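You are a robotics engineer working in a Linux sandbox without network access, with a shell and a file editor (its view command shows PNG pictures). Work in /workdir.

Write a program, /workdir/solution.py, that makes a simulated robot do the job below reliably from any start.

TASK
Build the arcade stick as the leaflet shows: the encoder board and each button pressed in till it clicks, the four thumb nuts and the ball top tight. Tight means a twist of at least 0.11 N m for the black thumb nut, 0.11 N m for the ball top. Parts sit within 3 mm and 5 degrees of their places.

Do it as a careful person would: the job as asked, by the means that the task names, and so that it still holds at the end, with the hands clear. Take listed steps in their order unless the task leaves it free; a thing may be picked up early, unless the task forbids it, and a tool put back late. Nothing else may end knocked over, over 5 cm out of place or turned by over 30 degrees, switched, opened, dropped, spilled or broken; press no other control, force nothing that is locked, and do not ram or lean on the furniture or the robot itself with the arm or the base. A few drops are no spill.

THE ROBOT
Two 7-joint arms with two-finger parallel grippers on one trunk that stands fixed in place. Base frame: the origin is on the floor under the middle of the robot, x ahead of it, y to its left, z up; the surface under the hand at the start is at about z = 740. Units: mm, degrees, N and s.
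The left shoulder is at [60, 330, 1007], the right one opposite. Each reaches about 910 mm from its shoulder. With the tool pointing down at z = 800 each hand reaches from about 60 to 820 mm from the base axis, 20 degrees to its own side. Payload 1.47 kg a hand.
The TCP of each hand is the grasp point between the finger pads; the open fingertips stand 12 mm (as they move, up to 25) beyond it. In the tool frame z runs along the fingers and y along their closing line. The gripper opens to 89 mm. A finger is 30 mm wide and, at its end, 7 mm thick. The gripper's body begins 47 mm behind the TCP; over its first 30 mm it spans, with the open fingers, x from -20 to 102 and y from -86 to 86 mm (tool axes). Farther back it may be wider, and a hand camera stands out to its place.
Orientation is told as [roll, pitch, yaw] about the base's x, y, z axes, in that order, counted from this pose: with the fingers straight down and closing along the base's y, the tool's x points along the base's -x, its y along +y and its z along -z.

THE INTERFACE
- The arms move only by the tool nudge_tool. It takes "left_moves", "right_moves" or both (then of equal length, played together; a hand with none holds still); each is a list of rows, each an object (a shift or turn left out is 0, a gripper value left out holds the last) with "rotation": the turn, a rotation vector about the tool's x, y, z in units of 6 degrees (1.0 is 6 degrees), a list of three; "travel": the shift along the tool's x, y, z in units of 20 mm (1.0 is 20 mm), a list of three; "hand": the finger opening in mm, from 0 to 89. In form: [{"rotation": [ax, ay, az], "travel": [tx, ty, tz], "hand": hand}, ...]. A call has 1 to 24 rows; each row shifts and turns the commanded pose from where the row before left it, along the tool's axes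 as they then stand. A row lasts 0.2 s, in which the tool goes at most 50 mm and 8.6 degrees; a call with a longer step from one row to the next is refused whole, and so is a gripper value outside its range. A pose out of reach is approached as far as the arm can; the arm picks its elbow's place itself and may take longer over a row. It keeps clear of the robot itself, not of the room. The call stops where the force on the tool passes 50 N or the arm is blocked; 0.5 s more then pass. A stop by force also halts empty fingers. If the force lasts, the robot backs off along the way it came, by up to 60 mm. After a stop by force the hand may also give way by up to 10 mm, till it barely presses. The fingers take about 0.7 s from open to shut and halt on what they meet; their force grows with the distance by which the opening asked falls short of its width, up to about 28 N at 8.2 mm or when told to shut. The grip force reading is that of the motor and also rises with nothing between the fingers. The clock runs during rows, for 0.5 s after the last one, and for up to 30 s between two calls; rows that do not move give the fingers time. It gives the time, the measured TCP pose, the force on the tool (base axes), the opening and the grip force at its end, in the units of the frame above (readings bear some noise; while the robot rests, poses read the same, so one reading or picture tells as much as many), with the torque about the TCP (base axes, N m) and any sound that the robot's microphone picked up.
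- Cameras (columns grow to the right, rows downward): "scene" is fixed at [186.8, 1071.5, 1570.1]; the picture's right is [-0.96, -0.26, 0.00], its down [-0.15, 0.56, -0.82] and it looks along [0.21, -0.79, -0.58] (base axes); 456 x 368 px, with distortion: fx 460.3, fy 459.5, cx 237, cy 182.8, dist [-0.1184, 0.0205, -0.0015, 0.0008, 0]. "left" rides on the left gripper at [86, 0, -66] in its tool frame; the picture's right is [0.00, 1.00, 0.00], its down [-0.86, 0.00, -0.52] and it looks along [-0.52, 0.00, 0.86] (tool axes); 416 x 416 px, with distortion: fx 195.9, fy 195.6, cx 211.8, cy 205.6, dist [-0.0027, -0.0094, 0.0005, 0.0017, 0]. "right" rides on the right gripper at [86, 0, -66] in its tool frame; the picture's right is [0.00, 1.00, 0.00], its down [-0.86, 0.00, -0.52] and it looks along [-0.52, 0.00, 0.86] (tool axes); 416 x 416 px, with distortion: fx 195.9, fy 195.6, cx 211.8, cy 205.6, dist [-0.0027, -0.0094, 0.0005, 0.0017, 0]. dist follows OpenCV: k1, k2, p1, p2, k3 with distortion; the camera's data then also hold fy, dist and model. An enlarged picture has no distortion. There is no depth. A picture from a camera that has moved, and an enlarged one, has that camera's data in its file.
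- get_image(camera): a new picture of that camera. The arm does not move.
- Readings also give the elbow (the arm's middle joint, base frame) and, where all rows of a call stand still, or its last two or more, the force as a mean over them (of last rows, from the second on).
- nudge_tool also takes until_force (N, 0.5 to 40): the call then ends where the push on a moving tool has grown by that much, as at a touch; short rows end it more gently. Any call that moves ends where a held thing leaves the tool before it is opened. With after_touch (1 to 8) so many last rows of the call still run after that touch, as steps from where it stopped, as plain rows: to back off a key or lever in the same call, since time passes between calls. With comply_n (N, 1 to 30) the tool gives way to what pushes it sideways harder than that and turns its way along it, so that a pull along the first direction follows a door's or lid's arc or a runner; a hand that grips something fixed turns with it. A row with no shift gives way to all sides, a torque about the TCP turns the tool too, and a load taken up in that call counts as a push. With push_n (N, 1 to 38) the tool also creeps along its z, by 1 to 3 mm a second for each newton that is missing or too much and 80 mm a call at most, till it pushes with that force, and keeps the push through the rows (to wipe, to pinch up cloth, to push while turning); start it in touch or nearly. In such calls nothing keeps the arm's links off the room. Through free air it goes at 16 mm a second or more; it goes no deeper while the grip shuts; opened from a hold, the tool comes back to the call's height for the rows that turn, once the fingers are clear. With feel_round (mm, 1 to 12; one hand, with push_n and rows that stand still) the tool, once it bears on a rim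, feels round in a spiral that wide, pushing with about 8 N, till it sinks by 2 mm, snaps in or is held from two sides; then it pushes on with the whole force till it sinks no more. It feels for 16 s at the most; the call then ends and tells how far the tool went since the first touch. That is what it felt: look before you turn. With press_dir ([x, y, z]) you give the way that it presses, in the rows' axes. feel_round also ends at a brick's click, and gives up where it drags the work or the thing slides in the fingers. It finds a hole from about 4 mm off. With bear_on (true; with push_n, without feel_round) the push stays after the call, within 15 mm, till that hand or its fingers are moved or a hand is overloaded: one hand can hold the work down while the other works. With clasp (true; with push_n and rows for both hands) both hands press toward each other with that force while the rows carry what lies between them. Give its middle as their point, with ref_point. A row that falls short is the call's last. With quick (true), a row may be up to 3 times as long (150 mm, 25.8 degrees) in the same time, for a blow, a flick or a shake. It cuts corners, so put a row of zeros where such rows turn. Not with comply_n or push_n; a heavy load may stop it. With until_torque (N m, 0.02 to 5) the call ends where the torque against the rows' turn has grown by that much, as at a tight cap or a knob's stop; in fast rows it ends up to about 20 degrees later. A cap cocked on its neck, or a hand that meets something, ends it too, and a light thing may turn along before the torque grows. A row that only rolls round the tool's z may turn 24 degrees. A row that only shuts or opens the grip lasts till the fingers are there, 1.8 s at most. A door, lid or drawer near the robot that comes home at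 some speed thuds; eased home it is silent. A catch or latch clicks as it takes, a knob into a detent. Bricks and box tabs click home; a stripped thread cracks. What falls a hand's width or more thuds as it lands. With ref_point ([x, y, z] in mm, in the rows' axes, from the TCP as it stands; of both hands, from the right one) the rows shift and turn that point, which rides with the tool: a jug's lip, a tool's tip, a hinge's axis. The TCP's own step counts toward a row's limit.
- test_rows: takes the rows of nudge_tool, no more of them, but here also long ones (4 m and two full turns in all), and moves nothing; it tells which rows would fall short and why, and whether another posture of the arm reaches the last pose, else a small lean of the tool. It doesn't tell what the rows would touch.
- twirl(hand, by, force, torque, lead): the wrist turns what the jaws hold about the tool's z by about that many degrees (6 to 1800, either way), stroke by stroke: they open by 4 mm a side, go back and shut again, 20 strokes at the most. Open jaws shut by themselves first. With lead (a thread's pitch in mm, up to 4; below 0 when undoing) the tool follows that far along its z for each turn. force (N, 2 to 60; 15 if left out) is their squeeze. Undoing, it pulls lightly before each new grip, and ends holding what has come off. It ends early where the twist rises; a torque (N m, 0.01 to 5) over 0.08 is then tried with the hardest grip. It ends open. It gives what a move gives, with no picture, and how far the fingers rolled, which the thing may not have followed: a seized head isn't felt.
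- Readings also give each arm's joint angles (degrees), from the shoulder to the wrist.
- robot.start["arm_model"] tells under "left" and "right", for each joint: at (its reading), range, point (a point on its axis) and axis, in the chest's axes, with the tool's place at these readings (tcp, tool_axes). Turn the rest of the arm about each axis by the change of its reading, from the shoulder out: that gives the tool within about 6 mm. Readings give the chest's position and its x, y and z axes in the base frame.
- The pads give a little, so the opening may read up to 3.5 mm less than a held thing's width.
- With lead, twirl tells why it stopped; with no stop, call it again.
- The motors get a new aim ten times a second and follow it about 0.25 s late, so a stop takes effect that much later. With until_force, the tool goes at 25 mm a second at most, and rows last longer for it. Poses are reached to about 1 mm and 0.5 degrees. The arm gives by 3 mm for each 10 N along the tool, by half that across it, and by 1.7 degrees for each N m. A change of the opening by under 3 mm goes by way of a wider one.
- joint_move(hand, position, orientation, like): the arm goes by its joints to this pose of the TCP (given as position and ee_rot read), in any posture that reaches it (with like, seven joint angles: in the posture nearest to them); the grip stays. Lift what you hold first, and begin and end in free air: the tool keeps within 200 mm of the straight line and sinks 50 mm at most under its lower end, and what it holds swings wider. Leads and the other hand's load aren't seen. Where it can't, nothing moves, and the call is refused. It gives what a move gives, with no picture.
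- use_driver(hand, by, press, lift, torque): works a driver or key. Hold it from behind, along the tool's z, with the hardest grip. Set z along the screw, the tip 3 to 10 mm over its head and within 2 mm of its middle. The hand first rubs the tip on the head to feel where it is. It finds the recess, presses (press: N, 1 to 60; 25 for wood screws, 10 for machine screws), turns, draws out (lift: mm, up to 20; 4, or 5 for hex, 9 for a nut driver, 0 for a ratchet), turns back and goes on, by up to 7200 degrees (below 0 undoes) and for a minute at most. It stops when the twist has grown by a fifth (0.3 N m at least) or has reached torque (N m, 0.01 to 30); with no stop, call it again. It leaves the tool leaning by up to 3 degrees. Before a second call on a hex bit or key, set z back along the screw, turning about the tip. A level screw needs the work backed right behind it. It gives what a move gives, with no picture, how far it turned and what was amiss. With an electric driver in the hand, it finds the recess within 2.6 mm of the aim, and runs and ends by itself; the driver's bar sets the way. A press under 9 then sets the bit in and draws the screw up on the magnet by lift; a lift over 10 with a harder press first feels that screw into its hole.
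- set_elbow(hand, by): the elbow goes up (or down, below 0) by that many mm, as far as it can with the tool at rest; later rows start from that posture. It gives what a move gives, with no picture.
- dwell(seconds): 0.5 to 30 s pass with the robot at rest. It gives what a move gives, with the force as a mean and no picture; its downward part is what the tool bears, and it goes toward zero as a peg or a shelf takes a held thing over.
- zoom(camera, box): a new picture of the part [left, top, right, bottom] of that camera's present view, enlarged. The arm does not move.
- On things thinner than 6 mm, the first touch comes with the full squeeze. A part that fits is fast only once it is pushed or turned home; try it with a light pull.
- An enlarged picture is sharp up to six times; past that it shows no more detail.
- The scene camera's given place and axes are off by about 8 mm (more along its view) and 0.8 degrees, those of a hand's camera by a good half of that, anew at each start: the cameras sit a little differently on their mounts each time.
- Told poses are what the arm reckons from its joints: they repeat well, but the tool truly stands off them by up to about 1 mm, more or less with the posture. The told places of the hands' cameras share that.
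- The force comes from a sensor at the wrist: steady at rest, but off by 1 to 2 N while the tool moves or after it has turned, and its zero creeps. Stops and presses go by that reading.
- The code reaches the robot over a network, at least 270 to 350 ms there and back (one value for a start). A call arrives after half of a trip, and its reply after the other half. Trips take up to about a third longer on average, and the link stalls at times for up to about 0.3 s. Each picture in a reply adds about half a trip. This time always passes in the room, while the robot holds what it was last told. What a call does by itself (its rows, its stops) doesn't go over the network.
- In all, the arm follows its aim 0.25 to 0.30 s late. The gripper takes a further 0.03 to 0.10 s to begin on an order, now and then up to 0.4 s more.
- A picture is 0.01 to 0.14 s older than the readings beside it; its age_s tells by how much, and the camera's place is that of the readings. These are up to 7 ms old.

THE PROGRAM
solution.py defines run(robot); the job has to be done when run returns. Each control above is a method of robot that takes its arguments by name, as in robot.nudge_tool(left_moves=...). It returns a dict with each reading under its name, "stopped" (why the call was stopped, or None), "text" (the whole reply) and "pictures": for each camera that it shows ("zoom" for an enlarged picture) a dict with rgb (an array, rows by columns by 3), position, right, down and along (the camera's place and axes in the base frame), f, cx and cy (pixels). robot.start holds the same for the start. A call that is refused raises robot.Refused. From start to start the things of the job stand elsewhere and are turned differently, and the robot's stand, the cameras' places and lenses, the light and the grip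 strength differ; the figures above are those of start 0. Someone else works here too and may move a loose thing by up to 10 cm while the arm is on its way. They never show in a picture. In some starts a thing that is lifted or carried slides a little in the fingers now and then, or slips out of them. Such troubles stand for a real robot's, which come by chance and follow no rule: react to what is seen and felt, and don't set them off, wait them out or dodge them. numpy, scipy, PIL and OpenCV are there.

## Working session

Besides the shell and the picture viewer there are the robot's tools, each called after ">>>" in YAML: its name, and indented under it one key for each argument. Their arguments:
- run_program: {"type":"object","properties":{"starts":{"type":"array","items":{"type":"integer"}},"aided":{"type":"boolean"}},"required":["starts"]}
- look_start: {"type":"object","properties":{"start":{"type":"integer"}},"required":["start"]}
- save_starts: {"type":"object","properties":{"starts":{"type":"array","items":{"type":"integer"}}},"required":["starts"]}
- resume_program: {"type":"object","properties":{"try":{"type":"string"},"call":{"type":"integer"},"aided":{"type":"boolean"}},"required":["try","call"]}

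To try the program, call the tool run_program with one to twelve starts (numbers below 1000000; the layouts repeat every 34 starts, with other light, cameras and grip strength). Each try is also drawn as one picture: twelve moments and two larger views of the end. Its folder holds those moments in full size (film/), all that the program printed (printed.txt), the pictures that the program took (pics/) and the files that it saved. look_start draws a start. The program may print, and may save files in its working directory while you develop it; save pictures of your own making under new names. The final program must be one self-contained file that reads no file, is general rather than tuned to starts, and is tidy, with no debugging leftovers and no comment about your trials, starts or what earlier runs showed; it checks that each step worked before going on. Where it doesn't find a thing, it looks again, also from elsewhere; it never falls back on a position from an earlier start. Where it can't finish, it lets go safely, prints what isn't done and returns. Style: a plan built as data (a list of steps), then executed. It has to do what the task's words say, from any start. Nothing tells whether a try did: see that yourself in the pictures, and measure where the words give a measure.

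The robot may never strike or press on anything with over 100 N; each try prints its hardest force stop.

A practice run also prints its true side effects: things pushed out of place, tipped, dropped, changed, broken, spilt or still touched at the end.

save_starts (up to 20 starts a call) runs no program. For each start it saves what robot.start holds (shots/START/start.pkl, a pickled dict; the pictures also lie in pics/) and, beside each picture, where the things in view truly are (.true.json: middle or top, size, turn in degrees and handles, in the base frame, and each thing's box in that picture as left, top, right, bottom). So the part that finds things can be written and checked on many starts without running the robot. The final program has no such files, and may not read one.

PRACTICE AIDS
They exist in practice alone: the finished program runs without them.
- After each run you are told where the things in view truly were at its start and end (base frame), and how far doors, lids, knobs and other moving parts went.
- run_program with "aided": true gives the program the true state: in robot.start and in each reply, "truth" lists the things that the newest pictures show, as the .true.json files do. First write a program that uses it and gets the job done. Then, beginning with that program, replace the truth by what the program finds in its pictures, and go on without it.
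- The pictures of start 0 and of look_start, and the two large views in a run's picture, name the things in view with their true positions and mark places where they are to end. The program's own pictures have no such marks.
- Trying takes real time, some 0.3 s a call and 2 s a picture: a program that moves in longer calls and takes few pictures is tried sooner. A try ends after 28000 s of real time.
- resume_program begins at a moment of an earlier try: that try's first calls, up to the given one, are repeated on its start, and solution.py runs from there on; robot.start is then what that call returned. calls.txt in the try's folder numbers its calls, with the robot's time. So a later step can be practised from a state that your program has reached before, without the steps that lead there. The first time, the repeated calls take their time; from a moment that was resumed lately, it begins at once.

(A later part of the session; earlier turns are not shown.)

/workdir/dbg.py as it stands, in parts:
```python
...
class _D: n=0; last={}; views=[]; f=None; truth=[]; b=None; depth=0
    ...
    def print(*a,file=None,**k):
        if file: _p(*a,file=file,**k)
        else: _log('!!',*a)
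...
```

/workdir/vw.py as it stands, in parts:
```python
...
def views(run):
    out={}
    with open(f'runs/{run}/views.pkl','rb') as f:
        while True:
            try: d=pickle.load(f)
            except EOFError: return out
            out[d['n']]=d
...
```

```bash
cd /workdir; cat src/40_arm.py src/45_room.py
```

```text
# ---------------------------------------------------------------- arms

JOINT_LOW = vec(-170, -63, -170, 28, -160, -85, -171)
JOINT_HIGH = vec(170, 110, 170, 177.5, 160, 170, 171)


class Trouble(Exception):
    """Something did not go as it should; the step may be tried again."""


class NoWay(Trouble):
    """The arm cannot go there; nothing has moved."""


class Lost(Trouble):
    """A part is nowhere on the table."""


class Missing(Trouble):
    """A part has gone astray near a place; the step must begin anew."""

    def __init__(self, text, place):
        super().__init__(text)
        self.place = place


def fingertip(opening):
    """How far the fingertips stand beyond the TCP: they swing on their links."""
    return np.sqrt(54.7 ** 2 - (opening / 2 - 9.5) ** 2) - 29.5


def rows_of(path):
    changes = [a.inv @ b for a, b in zip(path, path[1:])]
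    return [{"travel": (change.p / 20).tolist(), "rotation": (turn_of(change.R) / 6).tolist()} for change in changes]


class Chain:
    """An arm's kinematics, with the elbow kept in an upright plane."""

    def __init__(self, model, chest):
        self.at, self.points, self.axes = vec(*model["at"]), chest(model["point"]), unit(model["axis"] @ chest.R.T)
        self.tool = chest @ Pose(vec(*model["tcp"]), vec(*model["tool_axes"]).T)
        self.shoulder = self.points[0]
        self.corner = vec(-np.inf, -np.inf)

    def forward(self, joints):
        link, points, axes = Pose(np.zeros(3)), [], []
        for point, axis, change in zip(self.points, self.axes, joints - self.at):
            points.append(link(point))
            axes.append(link.R @ axis)
            link = link @ Pose(np.zeros(3)).turned(turn(axis * change), point)
        return link @ self.tool, np.array(points), np.array(axes)

    def wrist_roll(self, joints):
        """How far the last joint has turned the tool about its z."""
        return joints[6] * np.sign(self.axes[6] @ self.tool.axis)

    def wall_gap(self, points):
        """What the elbow and the wrist among the joints' points leave free to the room's corner."""
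        return (points[3:5, :2] - self.corner).min() - 100

    def within_reach(self, pose):
        wrist = pose(Z * -247) - self.shoulder
        return norm(wrist) < 718 and norm(wrist[:2]) > 200

    def solve(self, pose):
        """Joint angles that reach the pose with room to spare, or None."""
        if not self.within_reach(pose):
            return None
        bearing, sense, free = heading(pose(Z * -247) - self.shoulder), np.sign(self.axes[0, 2]), [0, 1, 3, 4, 5, 6]
        joints = vec(sense * bearing, 10, 0, 120, 0, 50, sense * (180 - (pose.yaw - bearing) % 360))
        for _ in range(25):
            tool, points, axes = self.forward(joints)
            miss = np.r_[(pose.p - tool.p) / 300, cv2.Rodrigues(pose.R @ tool.R.T)[0].ravel()]
            if np.abs(miss).max() < 1e-3:
                joints[6] = wrap(joints[6])
                fits = (joints > JOINT_LOW).all() and (joints < JOINT_HIGH).all() and self.wall_gap(points) > 0
                return joints if fits else None
            jacobian = np.vstack([np.cross(axes, tool.p - points).T / 300, axes.T])[:, free]
            step = np.degrees(np.linalg.solve(jacobian.T @ jacobian + 1e-3 * np.eye(6), jacobian.T @ miss))
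            joints[free] += step * min(1, 25 / np.abs(step).max())
        return None


class Arm:
    """One arm with its gripper and camera."""

    def __init__(self, robot, name):
        start = robot.start
        self.robot, self.name = robot, name
        self.chain = Chain(start["arm_model"][name], Pose(vec(*start["chest position"]), vec(*start["chest axes"]).T))
        self.side = np.sign(self.chain.shoulder[1])
        self.skew = Pose(np.zeros(3))       # where this arm takes the case to be, in the frame that both agree on
        self.mount = np.zeros(7)
        self.camera_bias = np.zeros(6)
        self.held, self.clicked, self.parked = None, False, False
        self.empty_under = 0.0              # the opening that shows that the held thing is gone
        self.note(start)
        self.aim = self.pose

    def note(self, reply):
        def reading(key):
            return np.array(reply[f"{self.name}_{key}"], float)
        attitude = Rotation.from_euler("xyz", reading("ee_rot"), degrees=True).as_matrix()
        self.pose = Pose(reading("position"), attitude @ TOOL_DOWN)
        self.opening, self.joints = float(reading("gripper_width")), reading("joint angles")
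        self.stopped, self.text = reply["stopped"], reply["text"]
        self.jolted = "left the tool" in (self.stopped or "")
        self.clicked |= bool(re.search("heard:.*(snap|click)", self.text))

    def call(self, control, aim=None, **arguments):
        try:
            reply = getattr(self.robot, control)(**arguments)
        except self.robot.Refused as refusal:
            raise NoWay(f"{control} was refused: {refusal}") from None
        self.note(reply)
        self.keep_aim(aim or self.pose)
        if self.held and self.opening < self.empty_under:
            lost, self.held = self.held, None
            raise Missing(f"the {lost.kind.name} has slipped out of the fingers", self.pose.p)
        return reply

    def keep_aim(self, aim):
        """Follows the commanded pose, from which the next rows count."""
        self.parked, reset = False, "now the measured one" in self.text
        self.aim = Pose(self.pose.p if self.stopped or norm(aim.p - self.pose.p) > 12 else aim.p,
                        self.pose.R if reset or aim.turn_to(self.pose) > 1.5 else aim.R)

    def play(self, rows, aim=None, **options):
        self.call("nudge_tool", aim, **{f"{self.name}_moves": rows}, **options)

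    def move(self, *poses, step=45.0, opening=None, **options):
        """Goes through the poses on straight lines; tells whether nothing stopped it."""
        grip = {} if opening is None else {"hand": float(opening)}
        for _ in range(40):
            path = [self.aim]
            for pose in poses:
                path += between(path[-1], pose, step, 8.0)
            part = path[:25]
            self.play([row | grip for row in rows_of(part)], part[-1], **options)
            if self.stopped and not self.jolted:
                break
            poses = path[self.nearest(part):] if self.jolted else path[25:]
            if not poses:
                return True
        return False

    def nearest(self, poses):
        return np.argmin([norm(pose.p - self.pose.p) + pose.turn_to(self.pose) for pose in poses])

    def swing_to(self, pose):
        """Goes by the joints, through free air; with a load in short stages, so that it is never fast."""
        joints = self.chain.solve(pose)
        if joints is None:
            raise NoWay("a pose is out of reach")
        stages = int(np.abs(joints - self.joints).max() / 18) if self.held else 0
        for stage in np.linspace(self.joints, joints, stages + 2)[1:-1]:
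            with contextlib.suppress(NoWay):
                self.set_joints(self.chain.forward(stage)[0], stage)
        self.set_joints(pose, joints)

    def set_joints(self, pose, joints):
        for _ in range(3):
            self.call("joint_move", pose, hand=self.name, position=pose.p.tolist(),
                      orientation=roll_pitch_yaw(pose.R @ TOOL_DOWN), like=joints.tolist())
            if not self.jolted:
                break
        if self.stopped:
            raise Trouble(f"the {self.name} arm was stopped: {self.stopped}")

    def roll(self, by):
        count = int(abs(by) / 22) + 1
        self.play([{"rotation": [0, 0, float(by / count / 6)]}] * count, self.aim @ Pose(np.zeros(3), turn(Z * by)))

    def go(self, *poses, **options):
        """A move that nothing should stop."""
        if len(poses) == 1 and norm(poses[0].p - self.aim.p) < 0.2 and poses[0].turn_to(self.aim) < 0.2:
            return
        if not self.move(*poses, **options):
            raise Trouble(f"the {self.name} arm was stopped: {self.stopped}")

    def home_in(self, *poses, **options):
        """Goes to each pose in turn, making good what it was off before."""
        for pose in poses:
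            self.aim = Pose(self.pose.p, self.aim.R)
            self.go(pose, **options)

    def feel(self, pose, step=1.0, force=2.0):
        """Goes toward the pose till it is held up twice at one place; tells how far it fell short."""
        way, short = unit(pose.p - self.aim.p), np.inf
        for _ in range(8):
            arrived = self.move(pose, step=step, until_force=force)
            before, short = short, (pose.p - self.pose.p) @ way
            if arrived or short < 0.7 or before - short < 0.7:
                break
        return short

    def grip(self, opening):
        self.play([{"hand": float(np.clip(opening, 0, 89))}], self.aim)

    def take(self, thing, width, lightly=False):
        """Shuts the fingers on the thing."""
        self.grip(width - 5 if lightly else 0)
        self.empty_under = width - 3.4 if lightly else 4
        if not -4 < self.opening - width < 3:
            raise Missing(f"the fingers did not close on the {thing.kind.name}", thing.pose.p)
        hold = self.pose.inv @ thing.pose
        if thing.kind is SLEEVE and hold.axis[2] > 0.7:     # it is the same either way up
            hold = hold.varied(FREE[3] * 180)
        self.held = replace(thing, pose=hold + -Y * hold.p[1])

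    def release(self, by=6.0):
        self.held = None
        self.grip(self.opening + by)

    def halfway(self, end):
        """A station on the joints' way to the pose, at which the tool has not sunk."""
        joints = self.chain.solve(end)
        middle = end if joints is None else self.chain.forward((self.joints + joints) / 2)[0]
        return middle + Z * max(0, (self.pose.p + end.p)[2] / 2 - middle.p[2])

    def effort(self, *poses):
        """How far the joints must go to the first of the poses; infinite if they cannot go through them all."""
        way = []
        for pose in poses:
            joints = self.chain.solve(pose)
            if joints is None or (way and np.abs(joints - way[-1]).max() > 100):
                return np.inf
            way.append(joints)
        return np.abs(way[0] - self.joints).max() + 3 * max(0, abs(way[-1][6]) - 100)

    def look(self, point=None, width=0.0):
        """A picture that many mm wide round the point, or of all that the fingers leave free."""
        lens = self.robot.start["pictures"][self.name]
        side = lens["rgb"].shape[1]
        middle, half = vec(side / 2, 0), side * (width or 0.28)
        if point is not None:
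            local = (self.pose @ CAMERA.varied(self.mount[:6])).inv(point)
            half = np.clip(width / 2 * lens["f"] / local[2], side / 13, side / 2)
            middle = local[:2] / local[2] * lens["f"] + [lens["cx"], lens["cy"]]
        half = int(half)
        u, v = (int(value) for value in np.clip(middle, half, side - half))
        picture = self.robot.zoom(camera=self.name, box=[u - half, v - half, u + half, v + half])["pictures"]["zoom"]
        axes = Rotation.from_matrix(np.column_stack([picture["right"], picture["down"], picture["along"]]))
        tool = Pose(vec(*picture["position"]), axes.as_matrix()) @ CAMERA.inv
        return View(picture, tool.varied(-self.camera_bias), self.mount)


# ---------------------------------------------------------------- keeping clear

@cache
def hand_points(opening):
    """Points on the outside of the hand in the tool frame, and the margin that each one needs."""
    half, tip = opening / 2, fingertip(opening)

    def mirrored(xs, ys, zs):
        return [(x, s * y, z) for x in xs for y in ys for z in zs for s in (-1, 1)]
    fingers = (mirrored((-15.7, -10, -5, 0, 5, 10, 15.7), (half, half + 6.5), (tip,))
               + mirrored((-15.7, 15.7), (half, half + 6.5), (tip - 12, tip - 25, tip - 38))
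               + mirrored((-8, 0, 8), (half + 12.5,), (tip - 7, tip - 22, tip - 38)))
    body = (mirrored((-15, 15), (half + 18,), (tip - 42,)) + mirrored((-7, 7), (half + 32, half + 47), (tip - 55,))
            + mirrored((-30, -15, 0, 15, 30), (8, 24, 46), (-47,)) + mirrored((-64, -48), (6, 18), (-78,))
            + mirrored((70, 86, 102), (6, 17), (-56,)) + mirrored((112,), (17,), (-85,))
            + mirrored((-64, 45), (35,), (-130, -250)))
    return np.array(fingers + body, float), np.repeat([0.0, 6.0], [len(fingers), len(body)])


def clearance(blocks, pose, opening):
    """The least gap between the hand and the blocks, up to 30 mm."""
    points, margins = hand_points(round(opening))
    points = pose(points)
    lowest = points[:, 2].min()
    return min([30.0] + [(block.distance(points) - margins).min() for block in blocks
                         if block.top > lowest - 36 and block.aside(pose.p) < 200])


def swing_gap(arm, route, blocks):
    """The least gap that the arm leaves when its joints take it evenly from pose to pose of the route."""
    gap, start = np.inf, arm.joints
    for end in map(arm.chain.solve, route):
        if end is None:
            return -np.inf
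        for joints in np.linspace(start, end, int(np.abs(end - start).max() / 15) + 6)[1:]:
            tool, points, _ = arm.chain.forward(joints)
            gap = min(gap, arm.chain.wall_gap(points), clearance(blocks, tool, arm.opening))
        start = end
    return gap


def low_over(blocks, poses, arm):
    """The poses at the heights at which the hand and its load just pass the blocks, rising and sinking only once."""
    hand, margins = hand_points(round(arm.opening))
    heights = []
    for pose in poses:
        load = replace(arm.held, pose=pose @ arm.held.pose)
        points = np.vstack([pose(hand), load.foot])
        reach = 8 + np.r_[margins, norm((load.hull - load.foot)[:, :2]).max()]
        heights.append(max((block.top + 9 + pose.p[2] - points[block.aside(points) < reach, 2]).max(initial=0) for block in blocks))
    heights = maximum_filter1d(heights, 3)
    heights = np.minimum(np.maximum.accumulate(heights), np.maximum.accumulate(heights[::-1])[::-1])
    return [Pose(vec(*pose.p[:2], height), pose.R) for pose, height in zip(poses, heights)]


class Room:
    """The table as far as it is known: the work mat's fixtures round the case, and the parts."""

    def __init__(self, case, arms):
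        self.case = self.mat = case
        self.columns = [Block(Pose(arm.chain.shoulder + Z * 400), radius=70) for arm in arms]
        self.loose, self.fitted = [], {}
        self.sought = BOARD     # the kind of part that is needed next
        self.changed = []       # places round which something has moved
        self.empty = []         # places where a guess came to nothing
        for arm in arms:
            arm.chain.corner = case([*CORNER, 0])[:2]

    def box(self, xs, ys, top):
        return Block(self.mat @ Pose(vec(np.mean(xs), np.mean(ys), top)), (np.ptp(xs) / 2, np.ptp(ys) / 2))

    def has(self, kind):
        return any(thing.kind is kind for thing in self.fitted.values())

    @property
    def closed(self):
        return self.has(PANEL)

    @property
    def likely(self):
        return [thing for thing in self.loose if thing.score > (0.45 if thing.kind in SMALL_PARTS else 0.55)]

    @property
    def grounds(self):
        """What a part can lie on: the case, the mat and the table."""
        return [Block(self.case + Z * (DECK if self.closed else FLOOR), CASE_HALF),
                self.box(*MAT_EXTENT, MAT), self.box(*TABLE_EXTENT, TABLE)]

    @property
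    def holes(self):
        """The button holes that are open in the deck."""
        places = [self.case([*hole, DECK]) for hole in sum(LARGE_HOLES.values(), SMALL_HOLES)] * self.closed
        return [Block(Pose(place), radius=15) for place in places
                if all(norm(thing.pose.p - place) > 10 for thing in self.fitted.values() if thing.kind.profile)]

    @property
    def walls(self):
        if self.closed:
            return self.grounds[:1]
        ends = corners(CASE_HALF[0] - 2, CASE_HALF[1] - 2)
        walls = [Block(self.case @ Pose((a + b) / 2), np.abs(a - b)[:2] / 2 + 2) for a, b in zip(ends, np.roll(ends, 1, 0))]
        posts = [Block(self.case @ Pose(vec(*stud, 0)), radius=7) for stud in STUDS]
        return walls + posts + [Block(self.case @ Pose(vec(*SHAFT, -33)), (30, 30))]

    def levels(self, point):
        """The heights at which something may rest near the point."""
        blocks = self.grounds + [self.box(*stand) for stand in STANDS]
        cover = max((block.top for block in blocks if block.aside(point) < -14), default=0)
        sunk = [self.case.p[2] + DECK - BUTTON_DEPTH] * any(hole.aside(point) < -5 for hole in self.holes)
        perched = [self.case.p[2] + FLOOR + 12] * (not self.closed and self.at_shaft(point))
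        return [block.top for block in blocks if block.aside(point) < 14 and block.top >= cover] + sunk + perched

    def at_shaft(self, point):
        return bool(norm(self.case.inv(point)[:2] - SHAFT) < 30)

    def foot_of(self, view, point):
        """Where a small thing would stand that is seen in the direction of the point."""
        for ground in self.grounds:
            place = view.on_level(view.project(point), ground.top + 8)
            if ground.aside(place) < 0:
                return place - Z * 8
        return None

    def obstacles(self, target=None):
        """All that stands on the mat or round it, but the target; what stands round it begins beyond the target."""
        own = self.mat.inv(target.hull) if target else np.zeros((1, 3))
        low, high = own.min(0), own.max(0)
        leaflet = max(MAT_EXTENT[0][1], high[0] + 12)
        blocks = [self.box((leaflet + 20 * k, 700), LEAFLET_SPAN, MAT + 25 * k + 15) for k in range(10)]
        blocks += [self.box(TABLE_EXTENT[0], (-900, min(TRAY_EDGE, low[1] + 4)), TABLE + 40),
                   self.box(TABLE_EXTENT[0], (max(BASKET_EDGE, high[1] - 4), 900), TABLE + 60),
                   self.box((-900, 900), (-1200, CORNER[1] + 15), 2000),
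                   *self.walls, *self.columns]
        blocks += [Block(self.case @ Pose(vec(*stud, 12)), radius=3) for stud in STUDS]
        blocks += [self.box(*stand) for stand in STANDS]
        things = self.likely + list(self.fitted.values())
        return blocks + [block for thing in things if thing is not target for block in thing.blocks]

    def blocks(self, target=None):
        return self.grounds + self.obstacles(target)

    def hides(self, thing, eye):
        """Whether much of the thing is hidden from that place."""
        sight = np.linspace(thing.hull, eye, 40)[2:]
        return np.mean(np.any([block.distance(sight) < 0 for block in self.obstacles(thing)], axis=(0, 1))) > 0.4

    def above(self, pose, held=None):
        """The tool's pose, raised till the hand and its load are higher than all parts."""
        points = hand_points(20)[0] if held is None else np.vstack([hand_points(20)[0], held.hull])
        ceiling = max([self.case.p[2] + 42] + [thing.hull[:, 2].max() for thing in self.fitted.values()]) + 10
        return pose + Z * max(0, ceiling - pose(points)[:, 2].min())

    def overhang(self, thing):
        """The shift that takes the thing from under the rims of the tray and the basket."""
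        ys = self.mat.inv(thing.hull)[:, 1]
        return self.mat.R[:, 1] * np.clip(max(0, TRAY_EDGE - ys.min()) + min(0, BASKET_EDGE - ys.max()), -6, 6)

    def ways(self, start, end, radius):
        """Lines over the table for a load of that radius, first those on which it would come to least harm if it fell."""
        gully = self.box((CASE_HALF[0], LEAFLET_FOOT), (-CASE_HALF[1], CASE_HALF[1]), MAT)
        perils = 4 * self.holes + 2 * [gully] + self.grounds[:1] * (1 if self.closed else 2)
        perils += [thing.blocks[0] for thing in self.likely] + [self.box(*stand) for stand in STANDS]

        def risk(line):
            edges = [np.abs(block.aside(line)) for block in self.grounds[:1] * 2 + self.grounds]
            return len(line) + np.sum(np.less(edges + [block.aside(line) for block in perils], radius + 4))

        def through(*stops):
            ends = [start, *stops, end]
            legs = [np.linspace(a, b, int(norm((b - a)[:2]) / 16) + 2)[1:] for a, b in zip(ends, ends[1:])]
            return np.vstack([start, *legs])

        ring, own = vec(*CASE_HALF, 0) + radius + 14, self.case.inv(end)
        gates = [[]] + [[self.case(np.where(way, way * ring, own))] for way in (X, -X, Y, -Y)]
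        stations = self.case(corners(*ring[:2]))
        lines = [through(*stops, *gate) for count in range(3) for stops in itertools.permutations(stations, count)
                 for gate in gates]
        return sorted(lines, key=risk)

    def move_case(self, case):
        for thing in self.fitted.values():
            thing.pose = case @ self.case.inv @ thing.pose
        self.case = case

    def is_fitted(self, thing):
        """Whether the thing is likely no more than a part that has been fitted."""
        alike = [other for other in self.fitted.values() if other.kind in (thing.kind, NUT, LARGE, SMALL)
                 and (thing.colour == other.colour or thing.colour not in HUES or not thing.kind.colours)]
        return any(norm((thing.pose.p - other.pose.p)[:2]) < (other.kind.size[0] / 2 if other.kind.profile else 10)
                   for other in alike)

    def note(self, thing):
        """Enters a guess at a loose part, unless a better one of its class is in its place."""
        kinds = SMALL_PARTS if thing.kind in SMALL_PARTS else [thing.kind]
        rivals = [other for other in self.loose if other.kind in kinds and other.overlaps(thing)]
        if all(thing.score > other.score for other in rivals) and not self.is_fitted(thing):
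            self.loose = [other for other in self.loose if other not in rivals] + [thing]

    def settle(self, thing):
        """Enters a part that is known for sure, in the stead of all guesses that it rules out."""
        def ruled_out(other):
            if other.kind is thing.kind and thing.kind not in SMALL_PARTS:
                return True
            if other.score >= SURE:
                return norm(other.pose.p - thing.pose.p) < 10
            return other.overlaps(thing) and (other.kind in SMALL_PARTS or other.score < 0.55)
        thing.score = SURE
        self.loose = [other for other in self.loose if not ruled_out(other)] + [thing]

    def forget(self, thing):
        self.loose = [other for other in self.loose if other is not thing]

    def scan(self, view):
        """Enters all that looks like a part in a view from above."""
        things = [single_thing(view, kind, self.mat.p[2] + level)
                  for kind, levels in SINGLE_LEVELS.items() if not self.has(kind) for level in levels]
        leaflet = self.box((LEAFLET_FOOT, 900), LEAFLET_SPAN, TABLE)
        covers = [leaflet] + [thing.blocks[0] for thing in things + self.loose if thing.kind is PANEL and thing.score > 0.5]
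        feet = [self.foot_of(view, place) for place in blobs(view, self.mat.p[2] + MAT + 8)]
        feet = [foot for foot in feet if foot is not None and all(cover.aside(foot) > 0 for cover in covers)]
        things += [small_thing(view, foot) for foot in feet if self.closed or self.grounds[0].aside(foot) > 0]
        things += large_things(view, self.sought, feet)
        for thing in sorted(things, key=doubt):
            thing.score *= 0.7 ** sum(norm((place - thing.pose.p)[:2]) < 9 for place in self.empty)
            if thing.kind in (LEVER, WASHER) and self.at_shaft(thing.pose.p):
                thing.score *= 0.6      # their empty seats look much like them
            if thing.score > 0.33 and self.grounds[-1].aside(thing.pose.p) < 0 < leaflet.aside(thing.pose.p):
                self.note(thing)
```

```bash
cd /workdir; ./lg.sh 029_start60 260 | awk '$1>=342 && $1<=380' | cut -c1-220; cat src/60_finder.py
```

```text
342 1004s > move_case [432.5 104.9 805.7]y-0.3t0
342 1004s ===== fit the thumb nut at (73, 118) cpu 79
349 1017s inspect R <black thumb [203.  314.8 747.5] t90 0.57> -> <black thumb [203.4 313.2 747.5] t90 0.73>  
349 1017s best_grasp R <black thumb [203.4 313.2 747.5] t90 1.00> -> G([221.3 318.3 766.5]y-164.1t0 c11.1 gap-0.6 o13)  
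349 1017s best_grasp L <black thumb [203.4 313.2 747.5] t90 1.00> -> None  
352 1026s feel R [221.3 318.3 786.5]y-164.1t0 -> -0.16  at [-0.  -0.5 -0.2] F[0.0, 0.0, -0.1] j3=1
353 1026s still (v353) [0.1 0.  0. ] 0.76
356 1031s feel R [221.3 318.3 766.5]y-164.1t0 -> 8.84  at [-0.4  0.6  8.8] F[0.0, -0.5, 0.6] j3=1
356 1031s !! fit the thumb nut at (73, 118): the fingers met something beside the thumb nut
356 1031s > recover 
361 1040s > move_case [432.5 104.6 805.7]y-0.3t0
361 1040s > scan -170.00 207.53 290.00
370 1060s inspect R <black thumb [203.4 313.2 747.5] t90 1.00> -> <black thumb [203.4 313.3 747.5] t90 0.74>  
370 1060s best_grasp R <black thumb [203.4 313.3 747.5] t90 1.00> -> G([203.4 313.3 766.6]y-74.1t0 c15.5 gap1.9 o26)  
370 1060s best_grasp L <black thumb [203.4 313.3 747.5] t90 1.00> -> None  
371 1063s    REFUSED joint_move it found no way there; nothing moved [203. 313. 883.] [ -0.  -0. -74.]
373 1066s    REFUSED joint_move it found no way there; nothing moved [203. 313. 883.] [ -0.  -0. -74.]
376 1070s    REFUSED joint_move it found no way there; nothing moved [203. 313. 883.] [ -0.  -0. -74.]
378 1073s    REFUSED joint_move it found no way there; nothing moved [203. 313. 883.] [ -0.  -0. -74.]
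379 1073s !! fit the thumb nut at (73, 118): the right arm finds no clear way
379 1073s > recover 


# ---------------------------------------------------------------- looking about

RIM_HEIGHT = 740 - TABLE
SURVEY = [(x, y, 350) for x, y in ((115, -335), (-120, -335), (-120, -55), (-120, 235), (115, 235), (115, -55))]
SEARCH = [(x, y, 290) for y in (-400, -200, 0, 200, 370) for x in (-170, 0, 190)]


def proof_needed(thing, strict):
    """The score from which on a thing is believed; many edges look like a fallen part that has no colour."""
    needed = 0.47 if abs(thing.pose.axis[2]) < 0.9 and thing.colour not in HUES else 0.38
    return needed - 0.08 * bool(thing.kind.profile and not strict)


class Finder:
    """Moves the hands' cameras about and keeps the model of the room up to date."""

    def __init__(self, robot):
        self.arms = Arm(robot, "left"), Arm(robot, "right")
        self.room = None

    def other(self, arm):
        return self.arms[arm is self.arms[0]]

    def by_reach(self, *places):
        """The arms in the order in which they suit the first place, and the others if they can."""
        def strain(arm):
            strains = [abs(norm((place - arm.chain.shoulder)[:2]) - 460) for place in places]
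            return max(150, strains[0], min(max(strains), 240)) + strains[0] / 100 + 20 * arm.parked
        return sorted(self.arms, key=strain)

    def use(self, arm):
        """Gives that arm the table to itself."""
        self.park(self.other(arm))
        return arm

    def park(self, arm):
        if not arm.parked:
            self.travel(arm, Pose(arm.chain.shoulder + [350, 25 + 65 * arm.side, 300], down(180)))
            arm.parked = True

    def rise(self, arm):
        arm.go(self.room.above(arm.aim, arm.held), step=20)

    def travel(self, arm, pose, target=None, opening=None):
        """Goes over everything on the table to the pose, or to the first place above it that is as high."""
        blocks, end = self.room.blocks(target), self.room.above(pose, arm.held)
        self.rise(arm)
        straight = between(arm.aim, end, 30, 8)
        if len(straight) > 4 or abs(arm.joints[2]) > 25 or any(clearance(blocks, place, 60) < 0 for place in straight[:-1]):
            self.swing_over(arm, end, blocks)
        arm.go(end, step=30, opening=opening)
        if opening is not None and abs(arm.opening - opening) > 1:
            arm.grip(opening)
        if norm(arm.pose.p - end.p) > 6:
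            raise NoWay(f"the {arm.name} arm falls short of a pose")

    def swing_over(self, arm, end, blocks):
        """Goes by the joints to the pose or to just above it, by the first route that is clear and that the robot takes."""
        start, hub = arm.pose, arm.chain.shoulder + [340, -130 * arm.side, 20]
        routes = [[end], [arm.halfway(end), end], [start + Z * 70, end + Z * 70], [Pose(hub, start.R), end],
                  [Pose(hub, end.R), end], [Pose(hub, start.R), Pose(hub, end.R), end], [Pose(hub, down(180)), end]]
        least = min(6, arm.chain.wall_gap(arm.chain.forward(arm.joints)[1]),
                    *(clearance(blocks, place, arm.opening) for place in (start, end))) - 3
        for route in routes:
            if swing_gap(arm, route, blocks) > least:
                with contextlib.suppress(NoWay):
                    return [arm.swing_to(place) for place in route]
        raise NoWay(f"the {arm.name} arm finds no clear way")

    def view_from(self, arm, point, height, slant=0, leans=(13, 0, 26, -12), yaws=range(0, 360, 30), target=None):
        """Brings the camera that high over the point and slant aside; tells whether the arm can."""
        blocks, options = self.room.obstacles(target), []
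        near = sorted((block for block in blocks if block.aside(point) > 0), key=lambda block: block.aside(point))[:6]
        for (rank, lean), yaw, aside in itertools.product(enumerate(leans), yaws, {slant, 0.7 * slant}):
            axes, eye = down(yaw, lean), point + turn(Z * yaw) @ [-aside, 0, height]
            pose = self.room.above(Pose(eye - axes @ CAMERA.p, axes))
            sight = np.linspace(point + Z * 2, eye, 40)[:20]
            free = min(block.aside(sight[sight[:, 2] < block.top]).min(initial=20) for block in near) if slant > 0 else 20
            options.append((150 * rank + 6 * abs(slant - aside) + 40 * (20 - free) + pose.turn_to(arm.pose), pose))
        fits = (pose for _, pose in sorted(options, key=lambda option: option[0])
                if clearance(blocks, pose, 80) > 6 and arm.effort(pose) < np.inf)
        for pose in itertools.islice(fits, 4):
            with contextlib.suppress(NoWay):
                self.travel(arm, pose, target, opening=80)
                return True
        return False

    def find_case(self):
        """Finds the case in a wide view, and at which end the lever's seat is."""
        arm, axes = self.use(self.arms[0]) if self.room else self.arms[0], down(180, 13)
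        for x, y in ((460, 110), (400, 300), (560, 110)):
            arm.swing_to(Pose(vec(x, y, RIM_HEIGHT + 315) - axes @ CAMERA.p, axes))
            view = arm.look(None, 0.5)
            case, score = search_level(view, RIM, RIM_HEIGHT, range(-90, 90, 3), 3.0, view.rgb @ MAT_TINT)
            if score > 0.6:
                view, shifts = arm.look(case.p, 300), grid_of((6, 1), (6, 1), 0, 0, 0, 0)
                ends = [Thing(LEVER_SEAT, case.varied(vec(0, 0, 0, 0, 0, yaw))) for yaw in (0, 180)]
                return max(ends, key=lambda end: best_change([view], end, shifts).score).pose
        raise Trouble("the case is not to be seen")

    def calibrate(self, arm):
        """Finds how the camera sits on the hand from views of the case's rim, and feels that rim's height."""
        case, views, biases = self.room.case, [], []
        bearing = heading(case.p - arm.chain.shoulder)
        arm.mount, arm.camera_bias = np.zeros(7), np.zeros(6)
        for yaw, lean, slant in ((180, 13, 0), (120, 30, -30), (45, 13, 0), (240, 0, 30), (315, 13, 0)):
            if any(self.view_from(self.use(arm), case.p, 260, slant, (lean, lean + 10, lean - 10), [bearing + turned])
                   for turned in (yaw, (yaw + 180) / 2)):
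                views.append(arm.look(case.p, 340))
                biases.append(views[-1].tool.p - arm.pose.p)
        if len(views) < 3:
            raise Trouble("the case cannot be seen from enough sides")
        arm.mount, case, share = calibrate(views, case)
        if share < 0.5:
            raise Trouble("the views of the case do not agree")
        bias = np.mean(biases, axis=0)
        rim = self.probe(arm, case([2 - CASE_HALF[0], 30 * arm.side, 0]) - bias, 8, 8)
        if abs(rim) > 5:
            raise Trouble("the case's rim is not where it was seen")
        arm.camera_bias[:3] = bias - Z * rim
        return case + -arm.camera_bias[:3]

    def probe(self, arm, point, above, below):
        """Feels with shut fingers how far over the point the first thing is, between these limits."""
        poses = sorted((Pose(point + Z * fingertip(0), down(yaw)) for yaw in arm.aim.yaw + np.arange(0, 360, 45)),
                       key=arm.pose.turn_to)
        pose = next((pose for pose in poses if arm.effort(pose) < np.inf), poses[0])
        self.travel(arm, pose + Z * (above + 5), opening=0)
        arm.home_in(pose + Z * (above + 2), step=10)
        return arm.feel(pose + Z * -below) - below

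    def watch_case(self, arm):
        """Follows the case, which may have been shifted."""
        room = self.room
        kind, rise = (CLOSED_CASE, Z * DECK) if room.closed else (OPEN_CASE, -Z)

        def sight(pose):
            views = [arm.look(pose.p, 340)]
            rough = best_change(views, Thing(kind, pose), grid_of((6, 1), (6, 1), 0, 0, 0, (3, 0.5)))
            return refine(views, rough, LEVEL, (1.2, 0.8))

        if self.view_from(self.use(arm), room.case.p, 260):
            seen = sight(room.case @ arm.skew + rise)
            if seen.score < 0.6:
                yaws = room.case.yaw + np.arange(-45, 46, 3)
                found, _ = search_level(arm.look(None, 0.5), kind.marks, seen.pose.p[2], yaws, 3.0)
                seen = min(seen, sight(found), key=doubt)
            if seen.score > 0.55:
                room.move_case((seen.pose + -rise) @ arm.skew.inv)

    def scan(self, x, y, height):
        point = self.room.mat([x, y, MAT])
        for arm, yaws in itertools.product(self.by_reach(point + Y * 60), (range(0, 360, 90), range(0, 360, 30))):
            if self.view_from(self.use(arm), point, height, leans=(13, 4, 22), yaws=yaws):
                return self.room.scan(arm.look())
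        return None

    def inspect(self, arm, guess):
        """What two close views show in the place of the guess, or None."""
        kind, room = guess.kind, self.room
        kinds = [kind] if kind not in SMALL_PARTS else list(dict.fromkeys([kind] + lookalikes(guess.colour)))
        width, height = max(110 if kind.profile else 150, 1.2 * max(kind.size) + 40), 300 if kind is PANEL else 215
        if not self.view_from(self.use(arm), guess.foot, height, target=guess):
            return None
        top = arm.look(guess.pose.p, width)
        if kind is PANEL:
            thing = single_thing(top, kind, guess.foot[2])
        else:
            feet = [vec(*guess.foot[:2], level) for level in room.levels(guess.foot)
                    if abs(level - guess.foot[2]) > 5 and guess.score < SURE]
            thing = min((recognise([top], kinds, foot, reach=16) for foot in [guess.foot] + feet), key=doubt)
        if thing.score < 0.3 or not self.view_from(arm, thing.foot, height - 10, 135, (0, 12, -12), target=guess):
            return None
        views = [top, arm.look(thing.pose.p, width)]
        if kind is PANEL:
            thing = refine(views, thing, FREE, (8, 4, 2, 1))
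        else:
            seats = [guess.foot[2]] * (guess in room.fitted.values())
            thing = recognise(views, kinds, thing.foot, room.levels(thing.foot) + seats, reach=8)
        if thing.kind is BALL:
            unmoved = kind is BALL and norm(thing.pose.p - guess.pose.p) < 4
            thing = with_hole(views, thing) or replace(thing, pose=Pose(thing.pose.p, (guess if unmoved else thing).pose.R))
        return thing if thing.score > 0.3 else None

    def confirm(self, guess, *places, strict=True):
        """Replaces a guess at a loose part by what is really there, seen by the arm that suits the places."""
        thing = self.inspect(self.by_reach(guess.pose.p, *places)[0], guess)
        self.room.forget(guess)
        if thing and not self.room.is_fitted(thing) and thing.score > proof_needed(thing, strict):
            self.room.settle(thing)
            return thing
        self.room.empty.append(guess.pose.p)
        self.room.changed += [guess.pose.p] * bool(guess.score > 0.6)
        return None

    def best_guess(self, kind, colour):
        """The loose thing that is most likely such a part, or None. One that has fallen on the case goes first."""
        def promise(thing):
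            if thing.matches(kind, colour):
                return thing.score + (thing.score > 0.55 and room.grounds[0].aside(thing.pose.p) < 0)
            alike = thing.kind in SMALL_PARTS and kind in lookalikes(thing.colour) and colour in ("", thing.colour)
            return 0.8 * thing.score * (alike and thing.score < SURE)

        room = self.room
        while room.changed:
            self.scan(*np.clip(room.mat.inv(room.changed.pop()), min(SEARCH), max(SEARCH)))
        return max(filter(promise, room.loose), key=promise, default=None)

    def find(self, kind, colour, *places):
        """Such a loose part, freshly seen. Where none is known, it looks over the table again."""
        self.room.sought = kind
        for viewpoints, strict in ((SEARCH, True), (SURVEY + SEARCH, False)):
            last = self.room.mat.inv(min(self.arms, key=lambda arm: arm.parked).pose.p)
            for viewpoint in [None] + sorted(viewpoints, key=lambda point: norm(point[:2] - last[:2])):
                if viewpoint:
                    self.scan(*viewpoint)
                while guess := self.best_guess(kind, colour):
                    thing = self.confirm(guess, *places, strict=strict)
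                    if thing and thing.matches(kind, colour):
                        return thing
            self.room.empty.clear()
        raise Lost(f"no {colour} {kind.name} is to be found".replace("  ", " "))

    def look_round(self, ball):
        """Seeks the hole of a ball that may have rolled, from low views on four sides."""
        arm = self.use(self.by_reach(ball.pose.p)[0])
        for yaw in range(0, 360, 90):
            if self.view_from(arm, ball.foot, 170, 220, (-12, 0), (yaw - 20, yaw, yaw + 20), ball):
                if seen := with_hole([arm.look(ball.pose.p, 110)], ball):
                    ball.pose = Pose(ball.pose.p, seen.pose.R)
                    return
```

```bash
cd /workdir; cat src/05_kit.py; cat vw.py; python3 vw.py 3 450 029_start60:345,346,347,348,349,353 2>&1 | tail -3; python3 -c "
from ev import *
v=views('029_start60')
print([k for k in (v if isinstance(v,dict) else range(len(v)))][:5], type(v))
"; cat ev.py
```

```text
# ---------------------------------------------------------------- the kit (mm)
# The case's frame lies in the middle of its rim, with y toward the lever's end.

CASE_HALF = (85.0, 130.0)
FLOOR, MAT, TABLE, DECK = -51.0, -55.0, -66.0, 3.0     # levels in the case's frame; the deck is the fitted panel
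SHAFT = (-4, 78)
STUDS = ((-73, 118), (73, -118), (-73, -118), (73, 118))
LARGE_HOLES = {"blue": ((-39, 14), (0, 14)), "red": ((-25, -23), (14, -23)),
               "yellow": ((-25, -60), (14, -60)), "green": ((-31, -97), (8, -97))}
SMALL_HOLES = ((62, 62), (62, 28))
BUTTON_DEPTH = 17.4     # how far a button sinks into its hole before it is pressed

# The kit's work mat and what stands on it and round it, in the frame of the case as it is set out.
MAT_EXTENT = ((-194, 144), (-408, 408))
TABLE_EXTENT = ((-242, 320), (-520, 440))
LEAFLET_FOOT, LEAFLET_SPAN = 215, (-200, 300)
TRAY_EDGE, BASKET_EDGE = -468, 435
CORNER = (-705, -682)       # where the shelves behind the robot meet the wall on its right
STANDS = ([((-149, -145), (y - 2, y + 2), MAT + 8) for y in (149, 101, 53, 5)]
          + [((-151, -143), (-52, -44), MAT + 12), ((-112, -106), (-348, -342), MAT + 12),
             ((89, 118), (-359, -302), MAT + 12), ((-159, -135), (-122, -98), MAT + 12),
             ((71, 87), (222, 358), MAT + 22), ((-137, -121), (222, 358), MAT + 22)])
from dev import *
def views(run):
    out={}
    with open(f'runs/{run}/views.pkl','rb') as f:
        while True:
            try: d=pickle.load(f)
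            except EOFError: return out
            out[d['n']]=d
def mk(d):
    return View(dict(d,rgb=cv2.imdecode(np.frombuffer(d['png'],'u1'),1)),Pose(*d['tool']),d['mount'])
def img(d): return cv2.imdecode(np.frombuffer(d['png'],'u1'),1)
if __name__=='__main__':
    # vw.py ncol width run:n,n,n ...
    ims=[]
    for a in sys.argv[3:]:
        r,ns=a.split(':'); V=views(r)
        for n in map(int,ns.split(',')):
            n=max(k for k in V if k<=n); im=cv2.resize(img(V[n]),(int(sys.argv[2]),)*2,interpolation=cv2.INTER_AREA); cv2.putText(im,f'{r[9:]}:{n}',(3,14),0,.45,(255,0,255)); ims.append(im)
    grid(ims,int(sys.argv[1]),'my/m.png')
[2, 3, 6, 8, 10] <class 'dict'>
# re-evaluates recorded close inspections: ev.py run...
from vw import *
import re,time
K={k.name.split()[0]:k for k in FITS}
def room_of(run,n):
    S=pickle.load(open(f'runs/{run}/states.pkl','rb')); st=max((s for s in S.values() if s['n']<=n),key=lambda s:s['n'])
    KK={k.name:k for k in FITS}; th=lambda t:Thing(KK[t[0]],Pose(np.array(t[1]),np.array(t[2])),t[3],t[4])
    r=Room(Pose(*map(np.array,st['mat'])),[]); r.case=Pose(*map(np.array,st['case'])); r.fitted={k:th(t) for k,t in st['fitted'].items()}; r.loose=[th(t) for t in st['loose']]; return r
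def pairs(run):
    V=views(run); ks=sorted(V); last=0
    for l in open(f'runs/{run}/log.txt'):
        m=re.match(r'(\d+) \d+s inspect (.) <(\w*) (\w+) \[([^]]*)\] t(\d+) ([\d.]+)> -> (.*)',l)
        n=int(l.split()[0]) if l[0].isdigit() else last
        if m:
            vs=[k for k in ks if last<k<=n and V[k]['f']>600]
            if len(vs)>=2 and m[4]!='button': yield n,[mk(V[k]) for k in vs[-2:]],Thing(K[m[4]],Pose(vec(*map(float,m[5].split())),turn(Y*int(m[6]))),m[3],float(m[7])),m[8],V[vs[-1]]['truth']
        last=n
def redo(run,n,vs,guess):
    room=room_of(run,n); kind=guess.kind
    if kind is LEVER and run<'025': guess.pose+=Z*-22
    kinds=[kind] if kind not in SMALL_PARTS else list(dict.fromkeys([kind]+lookalikes(guess.colour)))
    feet=[vec(*guess.foot[:2],l) for l in room.levels(guess.foot) if abs(l-guess.foot[2])>5 and guess.score<1]
    t=min((recognise(vs[:1],kinds,f,reach=16) for f in [guess.foot]+feet),key=doubt)
    return room,recognise(vs,kinds,t.foot,room.levels(t.foot)+[guess.foot[2]]*(guess.score==1),reach=8)
if __name__=='__main__':
  for run in sys.argv[1:]:
    for n,vs,g,old,T in pairs(run):
        room,t=redo(run,n,vs,g)
        tr=[f"{x['name'].split()[-1]} t{x['tilt']} d{norm(t.pose.p-x['centre']):.1f}" for x in T or [] if norm(t.pose.p-x['centre'])<(30 if t.kind is LEVER else 12)]
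        print(run[9:],n,t.colour,t.kind.name.split()[0],*room.mat.inv(t.pose.p).round().astype(int),f't{angle(t.pose.axis,Z):.0f} {t.score:.2f} so{stands_out(vs[0],t):.2f} so{stands_out(vs[1],t):.2f} old',(re.findall(r'([\d.]+)>',old) or ['-'])[0],*tr)
```

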